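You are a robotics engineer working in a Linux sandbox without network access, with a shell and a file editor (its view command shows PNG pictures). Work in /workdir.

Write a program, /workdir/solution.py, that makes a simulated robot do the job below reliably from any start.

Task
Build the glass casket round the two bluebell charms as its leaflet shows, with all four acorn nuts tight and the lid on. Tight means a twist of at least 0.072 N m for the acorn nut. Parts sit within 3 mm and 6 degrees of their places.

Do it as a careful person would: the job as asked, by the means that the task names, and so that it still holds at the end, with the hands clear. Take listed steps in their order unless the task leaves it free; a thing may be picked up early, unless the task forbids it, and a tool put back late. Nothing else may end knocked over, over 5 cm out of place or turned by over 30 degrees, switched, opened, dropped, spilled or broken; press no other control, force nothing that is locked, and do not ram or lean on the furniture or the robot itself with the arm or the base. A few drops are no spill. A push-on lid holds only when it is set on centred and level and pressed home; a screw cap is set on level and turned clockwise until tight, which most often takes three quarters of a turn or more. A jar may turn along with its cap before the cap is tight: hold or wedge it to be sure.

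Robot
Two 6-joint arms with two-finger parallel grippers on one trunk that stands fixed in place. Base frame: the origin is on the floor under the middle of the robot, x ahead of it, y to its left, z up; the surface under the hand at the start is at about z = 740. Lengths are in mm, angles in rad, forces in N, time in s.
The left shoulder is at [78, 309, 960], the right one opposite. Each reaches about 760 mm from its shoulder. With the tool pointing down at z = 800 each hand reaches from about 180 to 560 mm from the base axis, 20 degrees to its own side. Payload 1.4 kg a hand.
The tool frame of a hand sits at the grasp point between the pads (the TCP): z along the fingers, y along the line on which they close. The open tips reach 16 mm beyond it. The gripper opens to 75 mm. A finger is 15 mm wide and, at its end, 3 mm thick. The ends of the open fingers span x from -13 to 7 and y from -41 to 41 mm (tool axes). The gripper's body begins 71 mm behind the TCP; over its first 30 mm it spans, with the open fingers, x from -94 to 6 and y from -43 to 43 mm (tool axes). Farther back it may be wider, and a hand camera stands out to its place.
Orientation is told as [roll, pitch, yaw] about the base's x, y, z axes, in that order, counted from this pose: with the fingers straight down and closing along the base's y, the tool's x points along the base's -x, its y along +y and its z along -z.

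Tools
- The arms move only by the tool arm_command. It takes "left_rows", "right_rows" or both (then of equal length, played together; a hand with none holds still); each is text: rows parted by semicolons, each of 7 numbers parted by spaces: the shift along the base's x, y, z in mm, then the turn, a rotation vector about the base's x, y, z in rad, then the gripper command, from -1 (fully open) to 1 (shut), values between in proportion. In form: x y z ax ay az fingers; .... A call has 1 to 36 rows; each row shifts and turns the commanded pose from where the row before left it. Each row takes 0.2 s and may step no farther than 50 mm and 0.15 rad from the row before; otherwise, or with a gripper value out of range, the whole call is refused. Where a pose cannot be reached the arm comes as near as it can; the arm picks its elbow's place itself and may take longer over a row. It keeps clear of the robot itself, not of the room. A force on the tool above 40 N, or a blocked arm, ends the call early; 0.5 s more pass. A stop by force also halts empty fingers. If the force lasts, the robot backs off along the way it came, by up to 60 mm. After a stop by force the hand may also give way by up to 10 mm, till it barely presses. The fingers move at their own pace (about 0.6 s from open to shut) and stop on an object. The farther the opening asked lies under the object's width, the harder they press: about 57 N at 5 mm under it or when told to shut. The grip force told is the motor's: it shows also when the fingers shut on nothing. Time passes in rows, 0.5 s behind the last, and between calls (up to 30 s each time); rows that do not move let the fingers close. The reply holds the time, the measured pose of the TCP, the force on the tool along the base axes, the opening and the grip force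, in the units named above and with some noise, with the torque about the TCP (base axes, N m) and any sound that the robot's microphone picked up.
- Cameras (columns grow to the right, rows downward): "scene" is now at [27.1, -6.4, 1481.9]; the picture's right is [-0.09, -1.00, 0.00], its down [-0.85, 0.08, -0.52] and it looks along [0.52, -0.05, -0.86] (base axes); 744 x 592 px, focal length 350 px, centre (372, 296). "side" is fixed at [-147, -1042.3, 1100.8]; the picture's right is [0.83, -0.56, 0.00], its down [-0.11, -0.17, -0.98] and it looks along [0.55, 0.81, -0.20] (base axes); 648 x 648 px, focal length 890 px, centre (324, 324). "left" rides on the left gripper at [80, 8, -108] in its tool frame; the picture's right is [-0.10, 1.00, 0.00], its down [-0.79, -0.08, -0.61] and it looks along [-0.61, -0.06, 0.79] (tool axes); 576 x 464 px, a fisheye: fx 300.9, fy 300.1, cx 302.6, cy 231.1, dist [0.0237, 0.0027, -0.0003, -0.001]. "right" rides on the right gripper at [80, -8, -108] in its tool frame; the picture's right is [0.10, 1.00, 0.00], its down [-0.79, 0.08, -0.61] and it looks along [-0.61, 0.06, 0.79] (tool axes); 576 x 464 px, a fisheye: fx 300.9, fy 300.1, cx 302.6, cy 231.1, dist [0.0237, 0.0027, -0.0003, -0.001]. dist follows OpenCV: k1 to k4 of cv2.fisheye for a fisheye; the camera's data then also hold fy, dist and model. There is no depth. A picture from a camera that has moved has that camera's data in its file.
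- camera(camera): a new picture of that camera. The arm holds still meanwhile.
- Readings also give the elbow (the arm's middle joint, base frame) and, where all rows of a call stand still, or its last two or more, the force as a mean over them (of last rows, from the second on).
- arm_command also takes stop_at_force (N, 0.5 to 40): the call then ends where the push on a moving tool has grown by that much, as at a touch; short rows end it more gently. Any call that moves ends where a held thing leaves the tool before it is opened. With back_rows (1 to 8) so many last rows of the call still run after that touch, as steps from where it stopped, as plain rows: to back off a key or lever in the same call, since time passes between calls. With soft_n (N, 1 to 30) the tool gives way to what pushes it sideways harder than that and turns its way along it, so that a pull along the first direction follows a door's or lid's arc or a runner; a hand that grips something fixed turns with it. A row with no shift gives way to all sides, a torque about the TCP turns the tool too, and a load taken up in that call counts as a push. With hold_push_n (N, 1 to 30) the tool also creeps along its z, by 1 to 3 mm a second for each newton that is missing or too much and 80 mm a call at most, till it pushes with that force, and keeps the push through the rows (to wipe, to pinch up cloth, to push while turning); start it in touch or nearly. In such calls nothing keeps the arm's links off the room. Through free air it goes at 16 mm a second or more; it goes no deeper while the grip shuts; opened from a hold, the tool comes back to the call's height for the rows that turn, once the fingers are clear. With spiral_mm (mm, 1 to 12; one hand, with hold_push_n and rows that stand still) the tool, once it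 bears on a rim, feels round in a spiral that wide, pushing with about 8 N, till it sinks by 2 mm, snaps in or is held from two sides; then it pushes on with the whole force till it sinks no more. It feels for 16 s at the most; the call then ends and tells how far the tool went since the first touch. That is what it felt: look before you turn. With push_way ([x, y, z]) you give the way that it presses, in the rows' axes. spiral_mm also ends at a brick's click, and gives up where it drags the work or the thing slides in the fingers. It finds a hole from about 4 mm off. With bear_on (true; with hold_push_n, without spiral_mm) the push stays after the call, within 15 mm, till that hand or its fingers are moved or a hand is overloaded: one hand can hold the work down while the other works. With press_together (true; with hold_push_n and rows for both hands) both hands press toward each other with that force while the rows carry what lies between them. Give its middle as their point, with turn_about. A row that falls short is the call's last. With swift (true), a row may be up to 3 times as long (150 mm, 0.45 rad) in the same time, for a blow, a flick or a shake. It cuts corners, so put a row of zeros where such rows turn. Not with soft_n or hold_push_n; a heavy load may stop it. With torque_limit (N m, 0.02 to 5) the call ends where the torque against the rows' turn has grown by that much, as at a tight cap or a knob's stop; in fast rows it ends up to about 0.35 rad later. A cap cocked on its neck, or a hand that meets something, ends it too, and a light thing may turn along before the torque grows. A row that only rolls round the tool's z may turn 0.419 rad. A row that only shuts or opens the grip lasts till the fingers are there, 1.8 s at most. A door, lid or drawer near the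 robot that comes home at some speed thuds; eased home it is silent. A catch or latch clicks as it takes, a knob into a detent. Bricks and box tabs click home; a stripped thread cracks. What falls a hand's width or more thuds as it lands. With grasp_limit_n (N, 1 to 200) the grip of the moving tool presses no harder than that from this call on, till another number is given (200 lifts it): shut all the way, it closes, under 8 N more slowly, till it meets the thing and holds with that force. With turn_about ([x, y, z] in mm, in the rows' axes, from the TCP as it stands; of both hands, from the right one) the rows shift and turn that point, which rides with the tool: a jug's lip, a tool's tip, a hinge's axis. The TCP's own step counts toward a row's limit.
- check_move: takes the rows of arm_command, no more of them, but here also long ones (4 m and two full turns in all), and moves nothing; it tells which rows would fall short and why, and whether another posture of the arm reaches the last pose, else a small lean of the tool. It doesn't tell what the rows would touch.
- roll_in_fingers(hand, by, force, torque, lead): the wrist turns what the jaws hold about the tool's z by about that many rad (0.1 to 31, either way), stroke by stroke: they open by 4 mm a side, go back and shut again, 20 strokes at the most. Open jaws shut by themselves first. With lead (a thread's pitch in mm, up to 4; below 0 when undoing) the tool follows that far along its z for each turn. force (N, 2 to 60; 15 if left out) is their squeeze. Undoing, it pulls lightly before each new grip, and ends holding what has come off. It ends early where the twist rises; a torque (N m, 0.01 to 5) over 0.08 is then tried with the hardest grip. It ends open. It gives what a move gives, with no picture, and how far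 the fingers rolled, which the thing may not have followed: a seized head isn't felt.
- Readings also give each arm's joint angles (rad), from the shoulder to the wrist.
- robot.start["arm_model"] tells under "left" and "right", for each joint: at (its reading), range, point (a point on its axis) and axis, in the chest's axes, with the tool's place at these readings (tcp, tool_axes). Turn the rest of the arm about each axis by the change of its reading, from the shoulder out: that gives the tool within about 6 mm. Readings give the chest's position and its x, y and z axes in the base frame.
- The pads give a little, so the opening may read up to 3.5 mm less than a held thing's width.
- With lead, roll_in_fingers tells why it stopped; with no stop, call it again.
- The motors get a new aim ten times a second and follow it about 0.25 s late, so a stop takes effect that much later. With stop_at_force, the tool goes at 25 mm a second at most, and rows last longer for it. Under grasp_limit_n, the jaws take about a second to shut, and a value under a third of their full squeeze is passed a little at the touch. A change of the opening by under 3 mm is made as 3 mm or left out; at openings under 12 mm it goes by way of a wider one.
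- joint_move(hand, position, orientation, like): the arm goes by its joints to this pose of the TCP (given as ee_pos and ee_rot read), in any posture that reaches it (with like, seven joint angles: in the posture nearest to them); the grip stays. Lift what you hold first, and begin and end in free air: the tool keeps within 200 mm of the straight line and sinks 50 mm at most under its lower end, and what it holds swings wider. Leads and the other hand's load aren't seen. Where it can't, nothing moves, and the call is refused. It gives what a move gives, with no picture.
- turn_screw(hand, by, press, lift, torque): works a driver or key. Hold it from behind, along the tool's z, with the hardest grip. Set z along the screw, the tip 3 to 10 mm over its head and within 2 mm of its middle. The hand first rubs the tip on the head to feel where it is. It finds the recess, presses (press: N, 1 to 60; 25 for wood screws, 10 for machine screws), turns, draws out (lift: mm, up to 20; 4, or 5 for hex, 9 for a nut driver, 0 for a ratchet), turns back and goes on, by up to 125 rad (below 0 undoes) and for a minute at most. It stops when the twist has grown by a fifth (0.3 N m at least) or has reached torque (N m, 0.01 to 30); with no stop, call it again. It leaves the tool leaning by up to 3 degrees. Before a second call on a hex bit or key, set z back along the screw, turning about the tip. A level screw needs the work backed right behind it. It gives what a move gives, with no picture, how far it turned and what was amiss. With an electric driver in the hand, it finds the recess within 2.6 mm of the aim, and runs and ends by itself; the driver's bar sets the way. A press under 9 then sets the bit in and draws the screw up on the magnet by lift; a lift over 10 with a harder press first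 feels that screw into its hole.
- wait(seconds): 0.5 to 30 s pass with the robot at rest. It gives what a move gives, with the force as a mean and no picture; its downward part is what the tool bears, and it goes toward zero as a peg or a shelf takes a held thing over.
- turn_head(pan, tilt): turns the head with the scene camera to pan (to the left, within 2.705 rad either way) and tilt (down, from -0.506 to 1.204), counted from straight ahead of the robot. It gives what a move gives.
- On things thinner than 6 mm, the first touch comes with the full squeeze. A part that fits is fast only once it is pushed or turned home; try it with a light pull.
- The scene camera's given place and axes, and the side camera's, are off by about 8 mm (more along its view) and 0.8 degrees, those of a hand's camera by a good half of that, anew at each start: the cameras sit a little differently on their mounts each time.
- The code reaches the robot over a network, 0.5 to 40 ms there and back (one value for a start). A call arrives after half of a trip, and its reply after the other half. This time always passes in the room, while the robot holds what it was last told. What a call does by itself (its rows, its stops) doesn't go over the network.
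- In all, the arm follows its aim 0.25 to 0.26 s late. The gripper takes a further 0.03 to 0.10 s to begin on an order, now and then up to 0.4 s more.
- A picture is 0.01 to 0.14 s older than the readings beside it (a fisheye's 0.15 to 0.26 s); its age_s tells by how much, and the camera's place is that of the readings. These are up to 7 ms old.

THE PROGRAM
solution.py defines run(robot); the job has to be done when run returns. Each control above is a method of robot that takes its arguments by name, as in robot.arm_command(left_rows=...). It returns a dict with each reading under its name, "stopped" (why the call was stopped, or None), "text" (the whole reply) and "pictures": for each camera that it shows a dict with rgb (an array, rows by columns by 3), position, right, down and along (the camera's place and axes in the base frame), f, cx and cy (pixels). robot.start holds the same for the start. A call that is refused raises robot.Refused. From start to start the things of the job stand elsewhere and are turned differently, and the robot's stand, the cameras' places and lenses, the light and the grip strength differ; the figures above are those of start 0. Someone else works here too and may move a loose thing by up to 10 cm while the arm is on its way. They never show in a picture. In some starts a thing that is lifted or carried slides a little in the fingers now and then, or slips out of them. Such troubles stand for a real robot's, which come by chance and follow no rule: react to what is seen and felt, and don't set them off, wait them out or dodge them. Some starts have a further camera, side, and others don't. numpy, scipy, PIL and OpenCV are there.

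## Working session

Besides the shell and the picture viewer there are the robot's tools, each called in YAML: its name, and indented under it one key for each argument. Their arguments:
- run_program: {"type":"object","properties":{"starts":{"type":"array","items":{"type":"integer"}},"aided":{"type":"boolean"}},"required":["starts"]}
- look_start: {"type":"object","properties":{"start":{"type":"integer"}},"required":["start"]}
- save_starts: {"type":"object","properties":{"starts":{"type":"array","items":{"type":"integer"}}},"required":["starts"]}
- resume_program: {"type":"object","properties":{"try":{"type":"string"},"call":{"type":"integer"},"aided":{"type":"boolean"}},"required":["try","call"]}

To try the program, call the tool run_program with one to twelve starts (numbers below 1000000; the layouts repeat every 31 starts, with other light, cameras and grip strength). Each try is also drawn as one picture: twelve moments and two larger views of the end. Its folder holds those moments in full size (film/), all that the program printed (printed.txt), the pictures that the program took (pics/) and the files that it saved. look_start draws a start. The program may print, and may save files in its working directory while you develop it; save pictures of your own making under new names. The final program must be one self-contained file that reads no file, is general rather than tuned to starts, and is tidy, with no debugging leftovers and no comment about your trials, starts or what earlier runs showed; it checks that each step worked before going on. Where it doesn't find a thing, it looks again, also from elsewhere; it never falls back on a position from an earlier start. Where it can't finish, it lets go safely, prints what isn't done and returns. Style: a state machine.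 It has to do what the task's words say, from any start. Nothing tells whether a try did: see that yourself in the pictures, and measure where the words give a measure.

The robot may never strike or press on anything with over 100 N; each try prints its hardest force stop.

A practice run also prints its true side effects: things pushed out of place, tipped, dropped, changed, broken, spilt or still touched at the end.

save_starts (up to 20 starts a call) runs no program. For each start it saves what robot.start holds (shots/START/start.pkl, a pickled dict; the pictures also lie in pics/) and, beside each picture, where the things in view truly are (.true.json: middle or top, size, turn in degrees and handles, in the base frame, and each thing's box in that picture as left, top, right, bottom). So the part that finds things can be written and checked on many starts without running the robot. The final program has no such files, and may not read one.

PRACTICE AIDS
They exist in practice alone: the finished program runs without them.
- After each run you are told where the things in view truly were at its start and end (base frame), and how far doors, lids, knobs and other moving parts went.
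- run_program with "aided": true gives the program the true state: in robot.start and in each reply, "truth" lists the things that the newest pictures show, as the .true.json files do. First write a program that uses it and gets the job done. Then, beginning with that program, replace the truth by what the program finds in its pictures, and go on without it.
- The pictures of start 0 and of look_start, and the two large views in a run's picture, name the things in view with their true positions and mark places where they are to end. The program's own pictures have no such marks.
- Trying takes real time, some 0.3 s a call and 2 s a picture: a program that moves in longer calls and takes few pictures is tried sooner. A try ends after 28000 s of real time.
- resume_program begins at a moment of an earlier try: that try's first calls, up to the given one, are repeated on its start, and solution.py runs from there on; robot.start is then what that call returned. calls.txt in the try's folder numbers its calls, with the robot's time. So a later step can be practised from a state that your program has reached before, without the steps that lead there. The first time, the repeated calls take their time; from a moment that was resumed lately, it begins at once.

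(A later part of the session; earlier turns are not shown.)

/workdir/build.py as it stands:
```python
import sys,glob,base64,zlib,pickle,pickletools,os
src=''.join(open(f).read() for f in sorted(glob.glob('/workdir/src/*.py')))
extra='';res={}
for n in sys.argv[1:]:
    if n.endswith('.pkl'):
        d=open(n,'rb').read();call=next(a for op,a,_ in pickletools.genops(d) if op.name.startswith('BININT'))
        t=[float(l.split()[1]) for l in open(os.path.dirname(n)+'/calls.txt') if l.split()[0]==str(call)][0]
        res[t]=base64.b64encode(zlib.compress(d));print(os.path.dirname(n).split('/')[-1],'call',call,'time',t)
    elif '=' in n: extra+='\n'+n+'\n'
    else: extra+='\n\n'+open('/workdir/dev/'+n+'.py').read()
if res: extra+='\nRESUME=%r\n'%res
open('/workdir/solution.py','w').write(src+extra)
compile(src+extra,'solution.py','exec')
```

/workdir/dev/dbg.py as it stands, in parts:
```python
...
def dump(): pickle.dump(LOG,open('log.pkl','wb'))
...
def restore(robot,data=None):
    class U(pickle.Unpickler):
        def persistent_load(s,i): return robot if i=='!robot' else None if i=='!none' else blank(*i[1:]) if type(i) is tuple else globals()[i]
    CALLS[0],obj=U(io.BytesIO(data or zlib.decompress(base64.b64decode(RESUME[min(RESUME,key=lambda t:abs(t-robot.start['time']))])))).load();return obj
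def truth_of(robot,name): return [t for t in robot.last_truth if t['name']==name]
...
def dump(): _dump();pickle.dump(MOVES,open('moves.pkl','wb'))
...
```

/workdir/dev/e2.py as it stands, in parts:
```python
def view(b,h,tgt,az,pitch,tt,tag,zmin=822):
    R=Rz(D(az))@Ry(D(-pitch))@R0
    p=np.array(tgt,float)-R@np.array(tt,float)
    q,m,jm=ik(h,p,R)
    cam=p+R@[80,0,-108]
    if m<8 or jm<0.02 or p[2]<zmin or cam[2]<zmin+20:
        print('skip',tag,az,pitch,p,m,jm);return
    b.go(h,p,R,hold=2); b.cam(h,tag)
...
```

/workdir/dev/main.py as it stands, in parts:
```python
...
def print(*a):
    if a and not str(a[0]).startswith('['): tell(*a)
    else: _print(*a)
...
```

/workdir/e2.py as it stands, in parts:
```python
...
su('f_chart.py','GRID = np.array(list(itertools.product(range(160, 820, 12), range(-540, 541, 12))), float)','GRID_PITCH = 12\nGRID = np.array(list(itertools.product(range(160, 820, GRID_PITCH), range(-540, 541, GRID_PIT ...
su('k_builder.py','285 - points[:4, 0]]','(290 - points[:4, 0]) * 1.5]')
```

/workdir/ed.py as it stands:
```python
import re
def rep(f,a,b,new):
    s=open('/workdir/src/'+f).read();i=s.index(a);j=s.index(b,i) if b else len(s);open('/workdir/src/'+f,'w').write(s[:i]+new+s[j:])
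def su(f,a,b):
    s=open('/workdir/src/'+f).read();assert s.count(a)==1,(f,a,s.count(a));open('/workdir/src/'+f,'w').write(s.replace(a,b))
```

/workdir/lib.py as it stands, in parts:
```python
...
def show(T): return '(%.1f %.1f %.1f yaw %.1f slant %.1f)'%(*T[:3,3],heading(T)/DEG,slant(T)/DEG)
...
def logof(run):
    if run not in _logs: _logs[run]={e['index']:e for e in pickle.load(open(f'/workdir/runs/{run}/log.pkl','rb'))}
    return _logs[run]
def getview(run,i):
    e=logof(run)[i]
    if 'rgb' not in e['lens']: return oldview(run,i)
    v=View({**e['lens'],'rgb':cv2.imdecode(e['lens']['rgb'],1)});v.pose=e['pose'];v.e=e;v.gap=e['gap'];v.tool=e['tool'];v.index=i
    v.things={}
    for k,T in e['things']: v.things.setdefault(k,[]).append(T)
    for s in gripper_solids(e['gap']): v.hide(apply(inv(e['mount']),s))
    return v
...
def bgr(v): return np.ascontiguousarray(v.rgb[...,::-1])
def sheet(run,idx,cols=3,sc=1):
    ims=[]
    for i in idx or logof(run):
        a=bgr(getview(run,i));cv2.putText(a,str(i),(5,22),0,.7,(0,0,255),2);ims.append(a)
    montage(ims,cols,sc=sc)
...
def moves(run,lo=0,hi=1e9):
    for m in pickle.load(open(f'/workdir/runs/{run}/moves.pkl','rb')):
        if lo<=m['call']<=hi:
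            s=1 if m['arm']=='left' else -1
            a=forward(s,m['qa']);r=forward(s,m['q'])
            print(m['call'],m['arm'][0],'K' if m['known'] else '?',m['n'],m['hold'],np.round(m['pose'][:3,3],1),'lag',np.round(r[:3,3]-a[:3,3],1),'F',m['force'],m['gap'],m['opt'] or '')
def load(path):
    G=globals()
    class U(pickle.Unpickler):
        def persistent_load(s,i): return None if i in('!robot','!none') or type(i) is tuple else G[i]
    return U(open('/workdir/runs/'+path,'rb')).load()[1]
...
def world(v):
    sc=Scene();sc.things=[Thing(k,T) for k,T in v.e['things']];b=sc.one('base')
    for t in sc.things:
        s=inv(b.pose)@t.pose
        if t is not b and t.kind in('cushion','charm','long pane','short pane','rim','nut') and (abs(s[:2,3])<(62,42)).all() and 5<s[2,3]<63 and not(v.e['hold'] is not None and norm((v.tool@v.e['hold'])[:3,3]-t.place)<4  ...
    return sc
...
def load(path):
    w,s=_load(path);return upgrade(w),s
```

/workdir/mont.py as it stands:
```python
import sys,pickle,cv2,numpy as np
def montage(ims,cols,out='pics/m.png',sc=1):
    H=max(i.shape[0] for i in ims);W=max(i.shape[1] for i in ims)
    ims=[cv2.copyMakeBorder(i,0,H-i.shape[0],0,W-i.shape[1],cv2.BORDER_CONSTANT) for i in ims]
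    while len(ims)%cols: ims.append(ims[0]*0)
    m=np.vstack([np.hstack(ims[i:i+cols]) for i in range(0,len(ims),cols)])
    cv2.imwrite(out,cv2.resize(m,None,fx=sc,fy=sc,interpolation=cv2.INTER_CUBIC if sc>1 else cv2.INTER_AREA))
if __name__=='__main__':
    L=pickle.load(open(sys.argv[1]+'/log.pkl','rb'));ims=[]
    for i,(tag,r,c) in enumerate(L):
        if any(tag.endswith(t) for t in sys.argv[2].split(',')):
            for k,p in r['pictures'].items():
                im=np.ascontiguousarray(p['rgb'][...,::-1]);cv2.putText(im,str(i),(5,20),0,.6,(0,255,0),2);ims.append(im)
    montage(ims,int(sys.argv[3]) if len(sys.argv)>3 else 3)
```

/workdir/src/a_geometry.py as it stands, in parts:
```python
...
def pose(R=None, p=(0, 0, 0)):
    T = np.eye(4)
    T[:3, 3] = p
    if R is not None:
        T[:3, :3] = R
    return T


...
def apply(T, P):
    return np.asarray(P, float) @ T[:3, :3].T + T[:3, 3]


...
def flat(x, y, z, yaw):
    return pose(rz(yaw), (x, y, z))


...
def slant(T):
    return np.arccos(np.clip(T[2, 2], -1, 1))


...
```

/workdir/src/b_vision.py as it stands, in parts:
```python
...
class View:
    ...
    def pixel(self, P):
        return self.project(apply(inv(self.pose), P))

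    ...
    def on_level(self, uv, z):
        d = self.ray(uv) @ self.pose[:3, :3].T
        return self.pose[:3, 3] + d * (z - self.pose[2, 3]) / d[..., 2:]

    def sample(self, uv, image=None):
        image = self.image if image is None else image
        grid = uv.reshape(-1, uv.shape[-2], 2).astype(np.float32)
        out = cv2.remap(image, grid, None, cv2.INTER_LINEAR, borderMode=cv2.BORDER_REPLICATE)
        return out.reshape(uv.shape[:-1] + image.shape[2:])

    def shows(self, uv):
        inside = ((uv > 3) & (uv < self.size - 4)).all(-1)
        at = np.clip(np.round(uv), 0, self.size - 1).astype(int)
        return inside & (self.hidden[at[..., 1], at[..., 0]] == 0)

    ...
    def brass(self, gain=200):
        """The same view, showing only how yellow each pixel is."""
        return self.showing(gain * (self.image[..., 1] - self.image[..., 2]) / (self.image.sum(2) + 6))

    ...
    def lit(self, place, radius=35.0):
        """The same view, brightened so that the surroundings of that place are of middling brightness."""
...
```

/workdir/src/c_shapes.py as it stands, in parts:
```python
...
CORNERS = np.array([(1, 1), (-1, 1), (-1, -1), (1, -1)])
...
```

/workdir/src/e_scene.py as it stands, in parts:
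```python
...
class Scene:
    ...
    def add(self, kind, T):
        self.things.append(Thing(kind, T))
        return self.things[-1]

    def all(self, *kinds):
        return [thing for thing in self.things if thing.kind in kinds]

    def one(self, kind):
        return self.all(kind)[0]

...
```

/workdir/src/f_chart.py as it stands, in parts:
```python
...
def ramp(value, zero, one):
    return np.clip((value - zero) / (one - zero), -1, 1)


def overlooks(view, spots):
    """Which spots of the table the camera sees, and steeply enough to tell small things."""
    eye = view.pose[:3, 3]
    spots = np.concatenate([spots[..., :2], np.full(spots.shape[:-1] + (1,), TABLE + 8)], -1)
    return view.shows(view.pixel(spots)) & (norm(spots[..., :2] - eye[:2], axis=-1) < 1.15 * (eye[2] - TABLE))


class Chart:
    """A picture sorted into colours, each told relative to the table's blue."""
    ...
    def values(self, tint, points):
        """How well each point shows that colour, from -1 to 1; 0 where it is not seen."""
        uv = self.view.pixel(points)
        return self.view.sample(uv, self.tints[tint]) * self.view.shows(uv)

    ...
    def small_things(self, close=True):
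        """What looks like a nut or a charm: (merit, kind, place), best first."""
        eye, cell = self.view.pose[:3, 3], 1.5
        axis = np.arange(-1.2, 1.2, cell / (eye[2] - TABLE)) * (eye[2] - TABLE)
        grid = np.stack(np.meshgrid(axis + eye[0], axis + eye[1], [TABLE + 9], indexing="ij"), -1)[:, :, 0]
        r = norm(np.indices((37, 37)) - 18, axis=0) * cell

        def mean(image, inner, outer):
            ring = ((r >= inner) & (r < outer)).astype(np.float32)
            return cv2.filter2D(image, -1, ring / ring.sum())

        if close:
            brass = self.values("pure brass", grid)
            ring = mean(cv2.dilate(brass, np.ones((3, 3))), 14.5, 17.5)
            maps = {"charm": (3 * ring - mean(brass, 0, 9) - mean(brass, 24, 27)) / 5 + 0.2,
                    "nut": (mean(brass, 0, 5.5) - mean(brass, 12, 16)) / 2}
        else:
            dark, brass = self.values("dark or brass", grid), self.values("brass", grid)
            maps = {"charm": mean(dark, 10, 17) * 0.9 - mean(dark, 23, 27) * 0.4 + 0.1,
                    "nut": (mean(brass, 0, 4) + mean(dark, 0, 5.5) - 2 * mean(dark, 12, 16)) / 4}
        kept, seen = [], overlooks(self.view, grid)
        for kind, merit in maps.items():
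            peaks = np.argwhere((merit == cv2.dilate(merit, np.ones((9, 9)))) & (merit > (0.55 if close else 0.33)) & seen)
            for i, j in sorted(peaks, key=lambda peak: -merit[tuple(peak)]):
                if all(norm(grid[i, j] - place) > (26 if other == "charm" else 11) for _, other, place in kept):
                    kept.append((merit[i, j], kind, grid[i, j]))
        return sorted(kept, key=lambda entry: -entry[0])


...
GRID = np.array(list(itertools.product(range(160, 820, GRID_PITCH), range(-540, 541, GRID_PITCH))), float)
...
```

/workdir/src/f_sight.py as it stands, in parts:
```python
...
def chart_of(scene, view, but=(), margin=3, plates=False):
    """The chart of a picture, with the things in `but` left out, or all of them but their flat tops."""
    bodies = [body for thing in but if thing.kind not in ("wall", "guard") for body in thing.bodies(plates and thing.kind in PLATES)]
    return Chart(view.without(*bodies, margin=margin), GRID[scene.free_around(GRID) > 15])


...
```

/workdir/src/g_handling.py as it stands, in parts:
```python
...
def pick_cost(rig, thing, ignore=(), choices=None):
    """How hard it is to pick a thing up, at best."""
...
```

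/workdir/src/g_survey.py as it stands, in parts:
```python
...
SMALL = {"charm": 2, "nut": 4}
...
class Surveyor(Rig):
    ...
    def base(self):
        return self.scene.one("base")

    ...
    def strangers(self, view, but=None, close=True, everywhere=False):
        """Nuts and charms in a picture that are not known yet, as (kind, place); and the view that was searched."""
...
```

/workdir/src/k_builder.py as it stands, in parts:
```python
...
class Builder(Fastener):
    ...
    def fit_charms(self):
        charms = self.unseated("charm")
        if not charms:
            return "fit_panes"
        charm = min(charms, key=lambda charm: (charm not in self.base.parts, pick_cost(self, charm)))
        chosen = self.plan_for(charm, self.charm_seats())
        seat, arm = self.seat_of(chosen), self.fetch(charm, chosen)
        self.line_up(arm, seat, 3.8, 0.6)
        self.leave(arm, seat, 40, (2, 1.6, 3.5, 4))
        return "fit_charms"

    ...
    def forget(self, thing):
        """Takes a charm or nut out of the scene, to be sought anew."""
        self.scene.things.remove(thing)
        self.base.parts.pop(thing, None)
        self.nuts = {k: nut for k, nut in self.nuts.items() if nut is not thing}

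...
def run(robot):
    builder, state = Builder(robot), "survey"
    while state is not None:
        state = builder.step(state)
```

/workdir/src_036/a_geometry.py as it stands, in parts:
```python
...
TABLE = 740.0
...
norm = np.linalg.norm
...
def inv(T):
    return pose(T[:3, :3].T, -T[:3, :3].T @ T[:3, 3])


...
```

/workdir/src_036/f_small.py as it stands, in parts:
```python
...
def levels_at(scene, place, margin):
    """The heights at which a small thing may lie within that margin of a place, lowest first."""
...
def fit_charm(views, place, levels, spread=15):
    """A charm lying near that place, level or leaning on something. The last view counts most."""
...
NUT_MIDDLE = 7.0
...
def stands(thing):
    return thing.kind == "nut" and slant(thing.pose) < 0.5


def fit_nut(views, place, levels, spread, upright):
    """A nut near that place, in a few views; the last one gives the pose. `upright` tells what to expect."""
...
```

```bash
cd /workdir && export OMP_NUM_THREADS=1 && cat > e4.py <<'EOF'
from ed import *
su('f_small.py','''def fit_nut(views, place, levels, spread, upright):''','''def fit_nut(scene, views, place, spread, upright):''')
su('f_small.py','''    for level in levels:
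        for T in [flat(''','''    for level in levels_at(scene, place, spread + 6):
        for T in [flat(''')
su('f_small.py','''            fits.append((score, poses))
''','''            borne = level == levels_at(scene, apply(poses[-1], (0, 0, NUT_MIDDLE)), 3)[-1]
            fits.append((score - 0.15 * (not borne), poses))
''')
su('h_worker.py','fit_nut(nut.views, nut.middle, levels_at(self.scene, nut.middle, 6), 7, stands(nut))','fit_nut(self.scene, nut.views, nut.middle, 7, stands(nut))')
su('g_survey.py','''            thing.studied, hope, levels = False, 0, levels_at(self.scene, place, spread + 6)
''','''            thing.studied, hope = False, 0
''')
su('g_survey.py','fit_nut(views, place, levels, spread, upright) if kind == "nut" else fit_charm(views, place, levels, spread)','fit_nut(self.scene, views, place, spread, upright) if kind == "nut" else fit_charm(self.scene, views, place, spread)')
su('f_small.py','''def fit_charm(views, place, levels, spread=15):''','''def fit_charm(scene, views, place, spread):''')
su('f_small.py','''    views = [view.lit(place) for view in views]
''','''    views, levels = [view.lit(place) for view in views], levels_at(scene, place, spread + 6)
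''')
EOF
python3 e4.py; grep -n "slipped\|STATE\|overview\|study\|not found" runs/036_start76/detail.txt | sed -n '/slipped/,$p' | head -40 | cut -c1-170;  grep -n "slipped" -B8 runs/036_start76/detail.txt | cut -c1-170; python3 -c "
from lib import *
print(list(logof('036_start76'))[-75:])"
```

```text
109:[174] fit_charms: the charm slipped out of the fingers
111:[174] STATE recover 367 332.8
116:[178] overview 0 []
117:[180] overview 1 []
118:[182] overview 2 []
119:[184] overview 3 []
120:[187] overview 4 []
121:[189] overview 5 []
122:[192] overview 6 []
127:[195] overview 7 []
128:[197] overview 8 []
129:[199] overview 9 []
130:[202] overview 10 []
131:[204] overview 11 []
132:[207] overview 12 []
133:[209] overview 13 []
134:[211] overview 14 []
135:[213] overview 15 []
136:[216] recover: not found: a charm
138:[216] STATE recover 494 459.4
143:[219] overview 0 []
144:[221] overview 1 []
145:[223] overview 2 []
146:[225] overview 3 []
147:[228] overview 4 []
148:[230] overview 5 []
149:[232] overview 6 []
154:[235] overview 7 []
155:[237] overview 8 []
156:[239] overview 9 []
157:[242] overview 10 []
158:[244] overview 11 []
159:[247] overview 12 []
160:[249] overview 13 []
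161:[252] overview 14 []
162:[254] overview 15 []
163:[256] recover: not found: a charm
165:[256] STATE recover 625 569.9
170:[259] overview 0 []
171:[261] overview 1 []
101-[160] sight right base True (0.74 0.80 -0.59 | 0.00 0.00 0.03) 6 6
102-[160]    inspect cushion 0.53 236 (-0.17 -0.55 0.51 | 0.43 0.53 -0.61)
103-[160] CHECKPOINT 0160_fit_charms
104-[160] STATE fit_charms 344 306.2
105-[160] take charm right tilt 0 cost 4.58 (420.9 -242.8 748.0 yaw 81.1 slant 26.2) -> (360.3 67.5 762.3 yaw -0.1 slant 0.0)
106-[162]    confirm charm 0.59 (-2.13 -0.46 -0.14 | 0.02 -0.00 -1.35)
107-[172]    gripped charm 0.45 67 (1.67 -0.02 -0.49 | -0.02 -0.02 -0.27)
108-[174] STOP arm_command stopped in row 33 (right hand): the held thing left the tool; the commanded pose is now the measured one
109:[174] fit_charms: the charm slipped out of the fingers
[261, 263, 265, 268, 270, 272, 277, 279, 282, 284, 287, 289, 292, 294, 297, 302, 304, 306, 309, 311, 313, 318, 320, 323, 325, 328, 330, 333, 335, 337, 342, 344, 346, 349, 351, 353, 358, 360, 363, 365, 368, 370, 373, 375, 377, 382, 384, 386, 389, 391, 393, 398, 400, 403, 405, 408, 410, 413, 415, 417, 422, 424, 426, 429, 431, 433, 438, 440, 443, 445, 448, 450, 453, 455, 457]
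```

```bash
cd /workdir && export OMP_NUM_THREADS=1 && python3 -c "
from lib import *
moves('036_start76',170,176)
sheet('036_start76',[180,182,184,187,189,192],3)"
```

```text
170 r K 0 2 [ 411.7 -242.2  765. ] lag [ 0.3 -0.3  0.3] F [-0.6  0.5  0.5] 32.6 {'grasp_limit_n': 25}
171 r K 0 1 [ 411.6 -242.1  765. ] lag [ 0.2 -0.   0.3] F [0.  0.4 0.6] 32.6 
173 r K 7 1 [ 408.8 -242.4  796.3] lag [-2.5 -0.8 -3.7] F [ 0.3  0.4 -1.8] 32.6 
174 r ? 34 2 [366.2  66.  815.5] lag [0. 0. 0.] F [ 6.2  5.6 -0.4] 8.2 
176 r K 30 2 [ 202.  -501.1  999. ] lag [ 1.5 -1.3 -0.9] F [0.7 0.  0.6] 0.0 
```

View /workdir/pics/m.png

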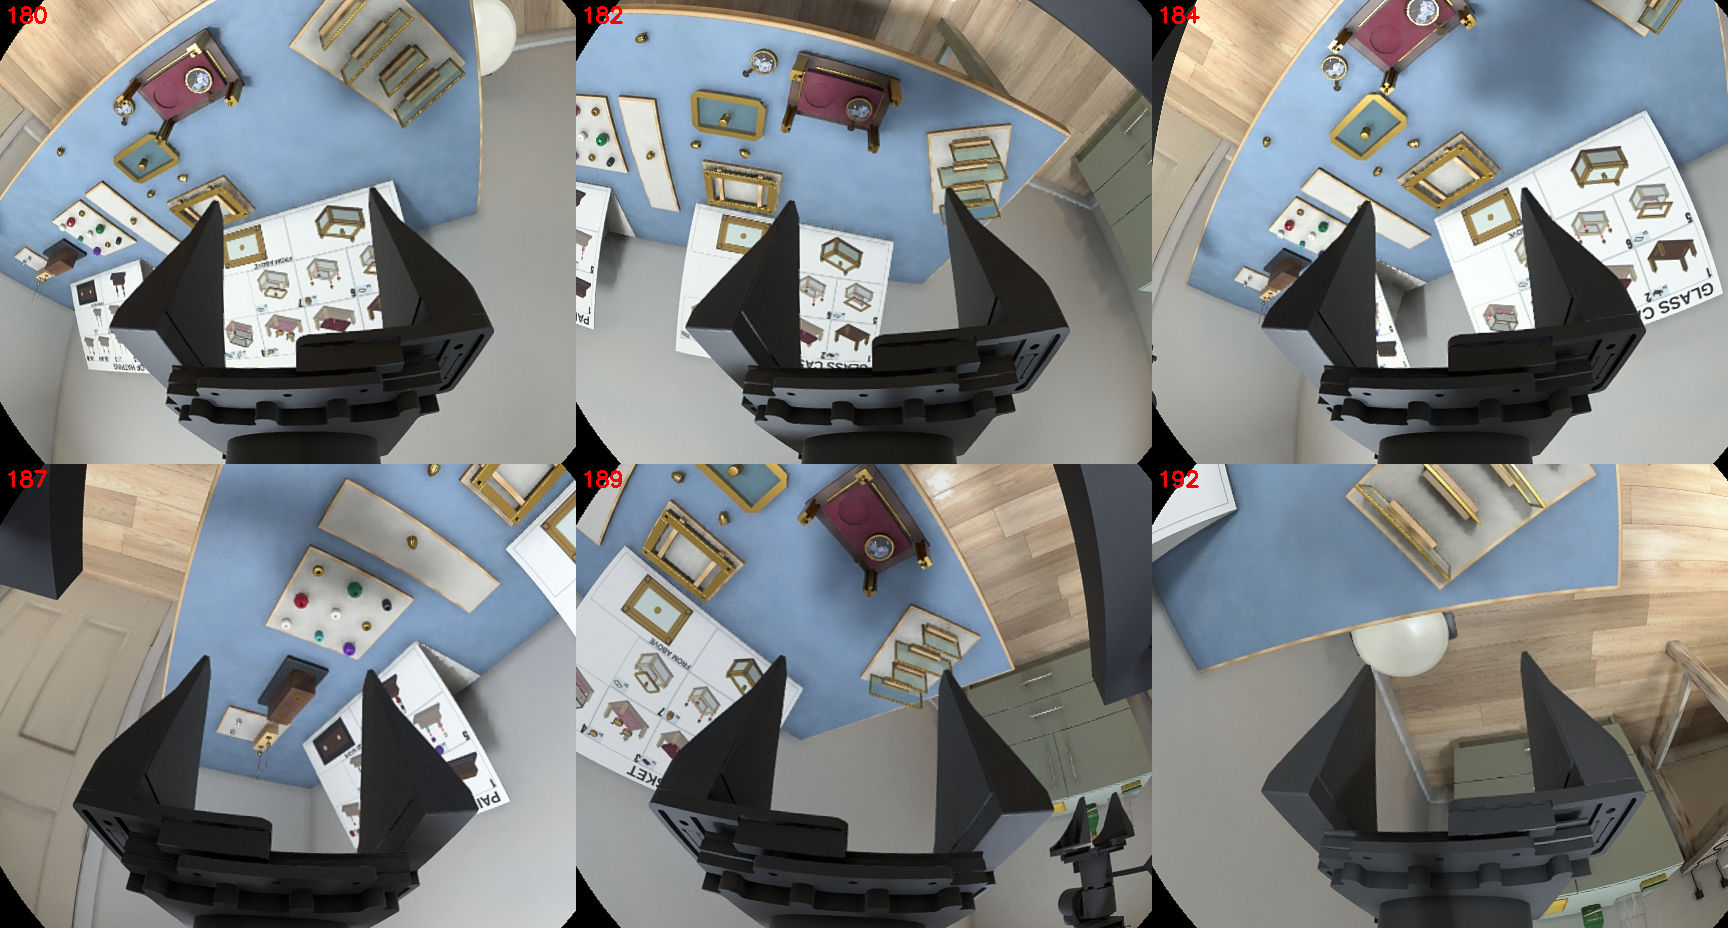

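```bash
cd /workdir && export OMP_NUM_THREADS=1 && sed -n 1,75p src/f_chart.py && cat > t7.py <<'EOF'
from dry import *
w,s=load('036_start76/ck_0174_recover.pkl')
c=w.lost[-1];w.forget(c)
ims=[]
for i in (180,182,189):
    v=getview('036_start76',i)
    low=w.scene.all(*SMALL,'nut board')
    ch=chart_of(w.scene,v,[t for t in w.scene.things if t not in low],3,True)
    print(i,[(round(m,2),k,p.round()) for m,k,p in ch.small_things()],w.strangers(v,everywhere=True)[0])
    a=bgr(v).copy();a[ch.view.hidden>0]//=3;ims.append(a)
montage(ims,3)
EOF
python3 t7.py
```

```text
# ---------------------------------------------------------------- finding things by their colours

def pane_paint(k, half):
    """Where a pane shows in the rack, and where a longer one would."""
    spots = [(s * x, (k - 1.5) * PANE_PITCH, z) for s in (1, -1) for x in (40, 45, 50) for z in (30, 40, 50)]
    return ("glass" if half > 40 else "no glass", spots)


# Points of each thing, and the colour that they show.
PAINT = {
    "cushion": [("crimson", patch(45, 25, 12, 9)), ("table", frame(55, 35, 6))],
    "rim board": [("brass", frame(57.5, 37.5, 21, 6)), ("cream", patch(20, 14, 8)), ("solid", frame(67, 47, 8)),
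                  ("table", frame(78, 60, 8))],
    "lid": [("brass", [p for p in frame(51, 31, 10, 4) if abs(p[0]) + abs(p[1]) < 76]), ("table", frame(62, 42, 6)),
            ("blue", frame(38, 18, 8))],
    "base": [("wood", patch(44, 24, 12, 9)), ("solid", frame(61, 41, 12)), ("table", frame(73, 53, 8)),
             ("solid", [(x, y, z) for x, y in STUDS for z in (21, 30, 40, 50)] * 2)],
    "rack": [("solid", frame(61, 91, 8)), ("table", frame(72, 102, 8)), ("wood or brass", patch(24, 72, 21, 48) * 3)],
    "nut board": [("cream", patch(130, 30, 8, 15)), ("table", frame(142, 42, 6, 8))],
    "bead board": [("cream", frame(80, 70, 8) + patch(25, 25, 8, 51) * 4), ("table", frame(92, 82, 6)),
                   ("bead", [(x, y, 21) for x in (-50, 0, 50) for y in (-50, 0, 50)] * 2)],
    "leaflet": [("paper", [(z * LEAFLET_LEAN, y, z) for z in (6, 30, 60, 90) for y in np.linspace(-205, 205, 30)]),
                ("table", [(-7, y, 0) for y in np.linspace(-220, 220, 60)]),
                ("table", [(z * LEAFLET_LEAN, y, z) for z in (0, 6, 12, 21, 30, 40) for y in (-220, 220)] * 3)],
    "rim": [("brass", frame(57.5, 37.5, 4, 5)), ("no brass", frame(70, 50, 4) + frame(45, 25, 4))],
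}


def paint_of(thing):
    paint = PAINT[thing.kind]
    if thing.kind == "rack":
        return paint + [pane_paint(round(seat[1, 3] / PANE_PITCH + 1.5), part.solids[0, 1, 0]) for part, seat in thing.parts.items()]
    return [("solid" if thing.parts and tint == "wood" else tint, points) for tint, points in paint]


def ramp(value, zero, one):
    return np.clip((value - zero) / (one - zero), -1, 1)


def overlooks(view, spots):
    """Which spots of the table the camera sees, and steeply enough to tell small things."""
    eye = view.pose[:3, 3]
    spots = np.concatenate([spots[..., :2], np.full(spots.shape[:-1] + (1,), TABLE + 8)], -1)
    return view.shows(view.pixel(spots)) & (norm(spots[..., :2] - eye[:2], axis=-1) < 1.15 * (eye[2] - TABLE))


class Chart:
    """A picture sorted into colours, each told relative to the table's blue."""

    def __init__(self, view, blue_spots):
        self.view, light = view, np.log(view.image + 4)
        hues = np.dstack([light[..., 0] - light[..., 2], light[..., 1] - (light[..., 0] + light[..., 2]) / 2, light.mean(2)])
        uv = view.pixel(np.c_[blue_spots, np.full(len(blue_spots), TABLE)])
        uv = uv[view.shows(uv)]
        seen = view.sample(uv[None], hues)[0] if len(uv) >= 20 else hues[view.hidden == 0][::20]
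        red, green, light = (hues - np.median(seen[abs(seen[:, 0] - np.percentile(seen[:, 0], 20)) < 0.1], axis=0)).transpose(2, 0, 1)
        table = ramp(np.hypot(red, 2.2 * green), 0.18, 0.08)
        brass = np.minimum(ramp(red, 0.58, 0.8), ramp(green, 0.05, 0.11))
        cream = np.minimum(ramp(np.hypot(red - 0.38, 2.2 * green), 0.2, 0.1), ramp(light, -0.9, -0.7))
        glass = ramp(green - 0.1 * np.maximum(red - 0.4, 0), 0.035, 0.06)
        self.tints = {
            "table": table, "solid": -table, "blue": ramp(red, 0.3, 0.15), "brass": brass, "no brass": -brass,
            "pure brass": np.minimum(brass, ramp(green, 0.11, 0.16)),
            "dark or brass": np.maximum(brass, np.minimum(-table, ramp(light, -0.1, -0.3))),
            "cream": cream, "glass": glass, "no glass": -glass, "bead": -np.maximum(cream, table),
            "crimson": np.minimum(ramp(green, -0.2, -0.35), ramp(red, 0.3, 0.5)), "wood or brass": ramp(red, 0.5, 0.7),
            "wood": np.minimum(ramp(np.hypot(red - 0.72, 2.5 * (green + 0.05)), 0.33, 0.18), ramp(light, -0.1, -0.3)),
            "paper": np.minimum(ramp(red, 0.15, 0.25), np.maximum(ramp(light, 0, 0.15), 0))}

    def values(self, tint, points):
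        """How well each point shows that colour, from -1 to 1; 0 where it is not seen."""
        uv = self.view.pixel(points)
        return self.view.sample(uv, self.tints[tint]) * self.view.shows(uv)
180 [(np.float32(0.57), 'nut', array([495., -73., 749.]))] []
182 [(np.float32(0.86), 'nut', array([500., -80., 749.])), (np.float32(0.85), 'nut', array([ 327., -239.,  749.])), (np.float32(0.85), 'nut', array([ 498., -164.,  749.]))] []
189 [(np.float32(0.9), 'nut', array([500., -78., 749.])), (np.float32(0.74), 'nut', array([ 498., -162.,  749.]))] []
```

View /workdir/pics/m.png

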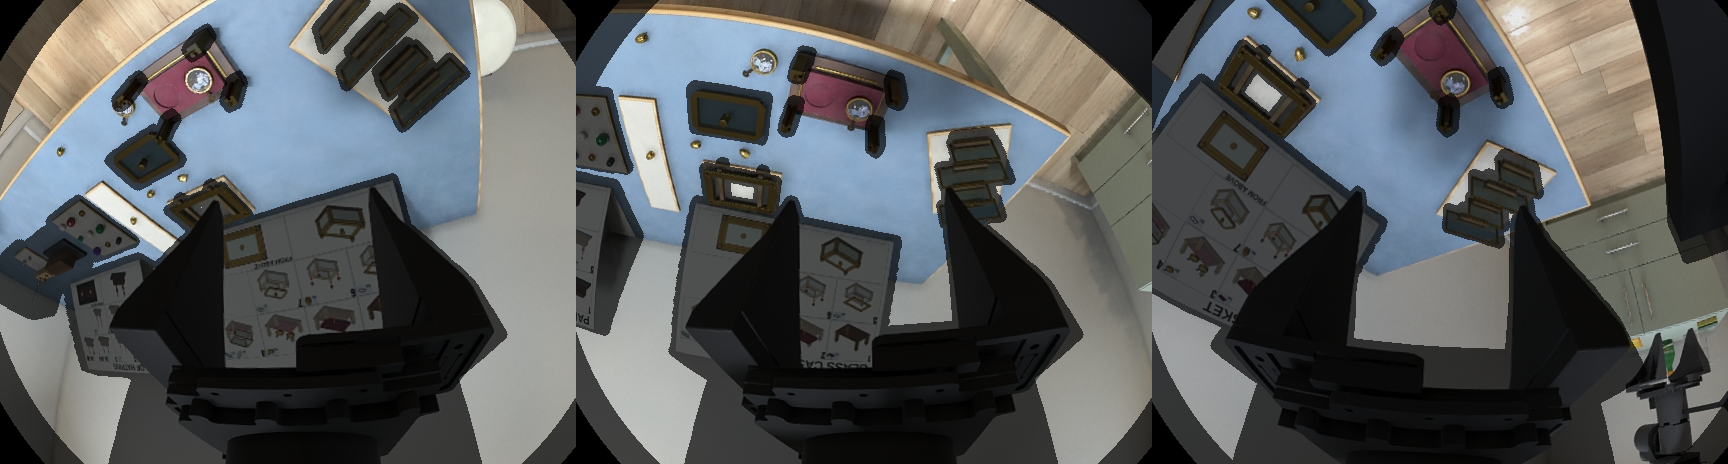

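```bash
cd /workdir && export OMP_NUM_THREADS=1 && grep -n "def brass" -A22 src/b_vision.py && cat > t8.py <<'EOF'
from dry import *
from multiprocessing import Pool
def work(run):
    out=[];L=logof(run)
    for i,e in L.items():
        if e['gap']<60 or i<44: continue
        eye=e['pose'][:3,3]
        if eye[2]<TABLE+170: continue
        v=getview(run,i);sc=world(v)
        cs=[t.place for t in sc.all('charm') if slant(t.pose)<.6]
        if run.endswith('76') and i>174:
            if i>300: continue
            cs.append(np.array([372.,66,762]))
        elif len(cs)<2: continue
        if len(sc.base.parts if hasattr(sc,'base') else sc.one('base').parts)>3: continue
        low=sc.all(*SMALL,'nut board');sc.outline=np.array([[250,-900],[800,-900],[800,450],[250,450]],np.float32)
        ch=chart_of(sc,v,[t for t in sc.things if t not in low],3,True)
        out.append((run,i,cs,ch.view.hidden))
    return out
if __name__=='__main__':
    r=sum(Pool(2).map(work,[os.path.basename(d) for d in sorted(glob.glob('runs/036_start*'))]),[])
    print(len(r));pickle.dump([(a,b,c,cv2.imencode('.png',h)[1]) for a,b,c,h in r],open('ov.pkl','wb'))
EOF
python3 t8.py
```

```text
75:    def brass(self, gain=200):
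76-        """The same view, showing only how yellow each pixel is."""
77-        return self.showing(gain * (self.image[..., 1] - self.image[..., 2]) / (self.image.sum(2) + 6))
78-
79-    def showing(self, grey):
80-        view = copy.copy(self)
81-        view.image, view.maps = np.repeat(grey[..., None], 3, 2), None
82-        return view
83-
84-    def lit(self, place, radius=35.0):
85-        """The same view, brightened so that the surroundings of that place are of middling brightness."""
86-        a = np.arange(60) * 2.4
87-        uv = self.pixel(place + radius * np.sqrt(a / a[-1])[:, None] * np.c_[np.cos(a), np.sin(a), 0 * a])
88-        uv, view = uv[self.shows(uv)], copy.copy(self)
89-        if len(uv):
90-            gain = np.clip(130 / (np.median(self.sample(uv[None]).mean(2)) + 1), 1, 4)
91-            view.image, view.maps = self.image * np.float32(gain), None
92-        return view
93-
94-    def without(self, *bodies, margin=3):
95-        """The same view with the outlines of convex bodies (corners in the base frame) left out."""
96-        view = copy.copy(self)
97-        view.hidden, view.maps = self.hidden.copy(), None
138
```

```bash
cd /workdir && export OMP_NUM_THREADS=1 && cat > t7.py <<'EOF'
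from dry import *
from multiprocessing import Pool
D=pickle.load(open('ov.pkl','rb'))
def work(d):
    run,i,cs,h=d;v=getview(run,i);v.hidden=cv2.imdecode(h,0);v.maps=None
    ch=Chart(v,GRID[(GRID[:,0]>340)&(GRID[:,0]<640)&(abs(GRID[:,1])<400)])
    eye,cell=v.pose[:3,3],1.5
    axis=np.arange(-1.2,1.2,cell/(eye[2]-TABLE))*(eye[2]-TABLE)
    grid=np.stack(np.meshgrid(axis+eye[0],axis+eye[1],[TABLE+9],indexing='ij'),-1)[:,:,0]
    r=norm(np.indices((37,37))-18,axis=0)*cell
    def mean(im,a,b):
        ring=((r>=a)&(r<b)).astype(np.float32);return cv2.filter2D(im,-1,ring/ring.sum())
    br=ch.values('pure brass',grid);maps={}
    maps['old']=(3*mean(cv2.dilate(br,np.ones((3,3))),14.5,17.5)-mean(br,0,9)-mean(br,24,27))/5+.2
    uv=v.pixel(grid);Y=v.sample(uv,v.brass().image)[...,0];sh=v.shows(uv)
    for lo,hi in((2,14),(5,20),(8,20)):
        y=(np.clip((Y-lo)/(hi-lo),0,1)*sh).astype(np.float32)
        maps['y%d'%lo]=mean(cv2.dilate(y,np.ones((3,3))),14.5,18)-mean(y,0,10)-.7*mean(y,24,27)
    g=(np.clip(ch.values('brass',grid)+1,0,2)/2*sh).astype(np.float32)
    maps['br']=mean(cv2.dilate(g,np.ones((3,3))),14.5,18)-mean(g,0,10)-.7*mean(g,24,27)
    seen=overlooks(v,grid)&(grid[...,0]>260)&(grid[...,0]<790)&(abs(grid[...,1])<420)
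    out=[];near=np.zeros(seen.shape,bool)
    for c in cs:
        p=v.on_level(v.pixel(c+(0,0,8)),TABLE+9);m=norm(grid[...,:2]-p[:2],axis=-1);near|=m<25
        if (overlooks(v,p[None,:2]+18*CORNERS)).all(): out.append(('T',run,i,c[2],norm(c-eye),{k:x[m<10].max() for k,x in maps.items()}))
    out.append(('F',run,i,0,0,{k:x[seen&~near].max() if (seen&~near).any() else 0 for k,x in maps.items()}))
    return out
R=sum(Pool(2).map(work,D),[])
for kind in 'TF':
    rs=[r for r in R if r[0]==kind];print(kind,len(rs))
    for k in rs[0][5]: print('  ',k,np.percentile([r[5][k] for r in rs],[2,10,25,50,75,90,98]))
rs=[r for r in R if r[0]=='T' and r[3]>755];print(len(rs))
for k in rs[0][5]: print('  high',k,np.percentile([r[5][k] for r in rs],[2,10,25,50,75,90,98]))
EOF
python3 t7.py
```

```text
T 47
   old [0.01 0.31 0.48 0.77 1.06 1.12 1.15]
   y2 [0.66 0.69 0.81 0.86 0.92 0.95 0.96]
   y5 [0.42 0.63 0.71 0.85 0.94 0.96 0.98]
   y8 [0.31 0.56 0.65 0.86 0.95 0.98 0.99]
   br [0.34 0.61 0.66 0.78 0.94 0.97 0.99]
F 138
   old [0.29 0.31 0.36 0.4  0.44 0.48 0.53]
   y2 [0.26 0.31 0.32 0.36 0.42 0.48 0.5 ]
   y5 [0.21 0.26 0.31 0.36 0.41 0.44 0.47]
   y8 [0.21 0.24 0.32 0.38 0.42 0.47 0.52]
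   br [0.16 0.23 0.28 0.32 0.35 0.4  0.43]
5
  high old [0.   0.01 0.01 0.02 0.21 0.22 0.23]
  high y2 [0.69 0.69 0.7  0.79 0.92 0.92 0.93]
  high y5 [0.41 0.41 0.42 0.55 0.72 0.74 0.75]
  high y8 [0.3  0.3  0.31 0.45 0.67 0.7  0.71]
  high br [0.32 0.33 0.34 0.4  0.6  0.63 0.64]
```

```bash
cd /workdir && export OMP_NUM_THREADS=1 && python3 - <<'EOF'
from ed import *
su('f_chart.py','''            "pure brass": np.minimum(brass, ramp(green, 0.11, 0.16)),
''','''            "pure brass": np.minimum(brass, ramp(green, 0.11, 0.16)), "yellow": np.maximum(ramp(green + red / 2, 0.25, 0.45), 0),
''')
su('f_chart.py','''            brass = self.values("pure brass", grid)
            ring = mean(cv2.dilate(brass, np.ones((3, 3))), 14.5, 17.5)
            maps = {"charm": (3 * ring - mean(brass, 0, 9) - mean(brass, 24, 27)) / 5 + 0.2,
''','''            brass, yellow = self.values("pure brass", grid), self.values("yellow", grid)
            ring = mean(cv2.dilate(yellow, np.ones((3, 3))), 14.5, 18)
            maps = {"charm": ring - mean(yellow, 0, 10) - 0.7 * mean(yellow, 24, 27),
''')
s=open('t7.py').read().replace("g=(np.clip(ch.values('brass',grid)+1,0,2)/2*sh).astype(np.float32)","g=ch.values('yellow',grid)");open('t7.py','w').write(s)
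EOF
python3 t7.py | grep -v "y[58]"
```

```text
T 47
   old [0.01 0.31 0.48 0.77 1.06 1.12 1.15]
   y2 [0.66 0.69 0.81 0.86 0.92 0.95 0.96]
   br [0.43 0.67 0.72 0.86 0.95 0.98 0.99]
F 138
   old [0.29 0.31 0.36 0.4  0.44 0.48 0.53]
   y2 [0.26 0.31 0.32 0.36 0.42 0.48 0.5 ]
   br [0.23 0.28 0.32 0.38 0.45 0.47 0.53]
5
  high old [0.   0.01 0.01 0.02 0.21 0.22 0.23]
  high y2 [0.69 0.69 0.7  0.79 0.92 0.92 0.93]
  high br [0.42 0.42 0.43 0.56 0.79 0.8  0.8 ]
```

```bash
cd /workdir && export OMP_NUM_THREADS=1 && python3 - <<'EOF'
from ed import *
su('f_chart.py','ramp(green + red / 2, 0.25, 0.45)','ramp(green + red / 2, 0.18, 0.36)')
EOF
python3 t7.py | grep "br\|^[TF]"; cat > t8.py <<'EOF'
from dry import *
lib.say=say=print
w,s=load('036_start76/ck_0174_recover.pkl')
w.forget(w.lost[-1])
vs=[getview('036_start76',i) for i in (180,182,189)]
for v in vs: print(w.strangers(v,everywhere=True)[0])
p=w.strangers(vs[1],everywhere=True)[0][0][1]
f=fit_charm(w.scene,vs[1:],p,18);print(f.score,show(f.pose),show(inv(w.base.pose)@f.pose))
EOF
python3 t8.py
```

```text
T 47
   br [0.7  0.74 0.85 0.91 0.93 0.97 0.97]
F 138
   br [0.26 0.32 0.35 0.39 0.43 0.46 0.51]
  high br [0.73 0.74 0.74 0.83 0.91 0.91 0.91]
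[('charm', array([361.47,  70.62, 772.35]))]
[('charm', array([364.45,  64.7 , 772.35]))]
[('charm', array([363.37,  66.9 , 772.35]))]
0.6080022918272658 (365.4 67.3 763.4 yaw -2.5 slant 0.0) (25.8 -5.3 22.6 yaw -92.4 slant 0.0)
```

```bash
cd /workdir && export OMP_NUM_THREADS=1 && python3 - <<'EOF'
from ed import *
su('k_builder.py','key=lambda charm: (charm not in self.base.parts, pick_cost(self, charm)))','key=lambda charm: (norm((charm.place - self.base.place)[:2]) > 60, pick_cost(self, charm)))')
s=open('dev/dbg.py').read()
s=s.replace(".load();return obj",""".load()
    w=obj[0];old=w.__dict__.pop('seated',[])
    for t in w.scene.things: t.__dict__.setdefault('seated',t in old);t.__dict__.setdefault('failures',[])
    if not w.scene.all('guard'): w.scene.add('guard',np.eye(4))
    return obj""");open('dev/dbg.py','w').write(s)
EOF
python3 lint.py | grep -v unused; python3 build.py dbg runs/036_start73/ck_2081_fit_lid.pkl runs/036_start62/ck_1845_fit_lid.pkl runs/036_start69/ck_0264_fit_charms.pkl runs/036_start68/ck_0416_gather_nuts.pkl QUIET=False MAXSET=3 main
```

```text
undefined traceback in step
set()
036_start73 call 2081 time 3340.6
036_start62 call 1845 time 3051.0
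036_start69 call 264 time 473.9
036_start68 call 416 time 714.3
```

resume_program:
  try: "036_start69"
  call: 264
  aided: true

```text
start 69: the program ran to its end; ended at 717 s after 126 calls; force stops 0; side effects: none; picture: runs/037_start69/film.png
truly, at the start (base frame, mm): casket base middle [556.0, 195.0, 773.0], turned -2.0 degrees; velvet cushion middle [380.0, 198.0, 746.0], turned -60.0 degrees; bluebell charm middle [372.0, -183.0, 753.0], turned 78.0 degrees; bluebell charm middle [683.0, -122.0, 746.0], turned -160.0 degrees; long pane middle [566.0, 377.0, 771.0], turned -108.0 degrees; short pane middle [520.0, 392.0, 771.0], turned -108.0 degrees; long pane middle [475.0, 407.0, 771.0], turned -108.0 degrees; short pane middle [429.0, 422.0, 771.0], turned -108.0 degrees; casket rim middle [585.0, -5.0, 759.0], turned -90.0 degrees; casket lid middle [402.0, -10.0, 753.0], turned -163.0 degrees; acorn nut middle [344.0, 114.0, 747.0], turned 142.0 degrees; acorn nut middle [606.0, 106.0, 747.0], turned -17.0 degrees; acorn nut middle [537.0, -104.0, 755.0], turned -52.0 degrees; acorn nut middle [493.0, -28.0, 747.0], turned -153.0 degrees; pane board middle [498.0, 400.0, 750.0], turned -108.0 degrees; acorn board middle [509.0, -138.0, 744.0], turned -87.0 degrees
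truly, at the end (base frame, mm): casket base middle [369.0, 11.0, 773.0], turned -91.0 degrees; velvet cushion middle [369.0, 11.0, 758.0], turned -91.0 degrees; bluebell charm middle [360.0, -15.0, 767.0], turned 91.0 degrees; bluebell charm middle [734.0, -150.0, 746.0], turned -164.0 degrees; long pane middle [566.0, 377.0, 771.0], turned -108.0 degrees; short pane middle [520.0, 392.0, 771.0], turned -108.0 degrees; long pane middle [475.0, 407.0, 771.0], turned -108.0 degrees; short pane middle [429.0, 422.0, 771.0], turned -108.0 degrees; casket rim middle [591.0, -10.0, 759.0], turned -91.0 degrees; casket lid middle [377.0, -434.0, 753.0], turned 179.0 degrees; acorn nut middle [344.0, 114.0, 747.0], turned 142.0 degrees; acorn nut middle [606.0, 106.0, 747.0], turned -17.0 degrees; acorn nut middle [539.0, -106.0, 754.0], turned -51.0 degrees; acorn nut middle [497.0, 23.0, 746.0], turned 102.0 degrees; rim board middle [585.0, -5.0, 748.0], turned -90.0 degrees; barrel bead middle [570.0, -245.0, 756.0], turned 0.0 degrees
arm', array([ 705., -136.])), ('nut', array([489.,  22.])), ('nut', array([ 321., -478.])), ('nut', array([ 349., -479.])), ('nut', array([ 406., -479.])), ('nut', array([ 376., -479.]))]
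[305]    study r charm 0.42 (705.0 -134.5 739.8 yaw -73.3 slant 0.0) [ 703. -135.]
[308]    study r charm 0.35 (703.6 -132.8 739.8 yaw -74.0 slant 0.0) [ 705. -135.]
[308] CHECKPOINT 0308_fit_charms
[308] STATE fit_charms 81 580.7
[308] take charm right tilt 45 cost 28.92 (703.6 -132.8 739.8 yaw -74.0 slant 0.0) -> (364.0 168.0 740.0 yaw -90.0 slant 0.0)
[310]    confirm charm 0.22 (-8.61 -3.85 -0.10 | 0.02 0.02 -0.62)
[312]    confirm charm 0.3 (-0.16 -3.11 -0.12 | -0.02 0.03 1.00)
[316]    touch -5.15 (-1.03 -0.54 -5.15 | -0.19 0.03 0.17)
[320] fit_charms: the charm was missed by the fingers
[320] 
[320] CHECKPOINT 0320_recover
[320] STATE recover 96 601.2
[323]    review lid 0.92 0.92 (1.00 -15.50 0.00 | 0.00 0.00 -0.74)
[323]    review base 0.95 0.95 (-5.00 2.00 0.00 | 0.00 0.00 0.74)
[323]    review rack 0.61 0.61 (0.00 0.00 0.00 | 0.00 0.00 -1.10)
[323]    review rim 0.82 0.82 (-4.50 0.50 0.00 | 0.00 0.00 -0.33)
[323] overview 0 [('charm', array([ 718., -146.])), ('nut', array([489.,  22.])), ('nut', array([ 319., -478.])), ('nut', array([ 400., -481.])), ('nut', array([ 349., -479.])), ('nut', array([ 376., -479.]))]
[325]    study r charm 0.4 (718.9 -144.3 739.8 yaw -74.7 slant 0.0) [ 717. -146.]
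[328]    study r charm 0.36 (716.7 -143.1 739.9 yaw -75.3 slant 0.0) [ 719. -144.]
[328] CHECKPOINT 0328_fit_charms
[328] STATE fit_charms 117 628.6
[328] take rim right tilt 55 cost 6.68 (576.5 -8.6 757.0 yaw 89.7 slant 0.0) -> (701.8 -159.5 757.1 yaw 37.4 slant 15.0)
[330]    fit rim 0.38 184 (-2.33 -3.67 -3.63 | -0.63 -0.05 0.12)
[330] sight right rim True (-2.85 -3.94 -1.39 | 0.00 0.00 0.32) None 10
[343]    hold rim 0.36 129 (1.75 -0.21 0.77 | -0.01 0.18 0.19) 0.58 100 (-1.75 -0.15 -5.38 | -2.86 4.15 0.50)
[345]    rake over (0.92 -0.53 15.68 | 0.32 -0.19 -0.16) 58.38
[353]    rake down (0.22 -0.39 -2.19 | 0.44 -0.98 -0.44)
[366]    rake end (0.61 0.38 -0.96 | 0.09 0.01 -0.13)
[373]    hold rim 0.71 100 (0.07 0.00 -0.27 | 0.08 0.01 -0.02) 0.71 100 (-0.66 0.10 -0.01 | -0.00 -0.03 0.17)
[386]    down (2.47 0.72 -2.77 | 0.25 0.00 -0.25)
[390]    study r charm 0.08 (687.0 -177.1 746.3 yaw 38.4 slant 19.9) [ 661. -200.]
[390] fit_charms: the charm is not where it was
[390] 
[390] CHECKPOINT 0390_recover
[390] END recover setbacks 4 tight 0 seated 2
[390] real time 254.21
```

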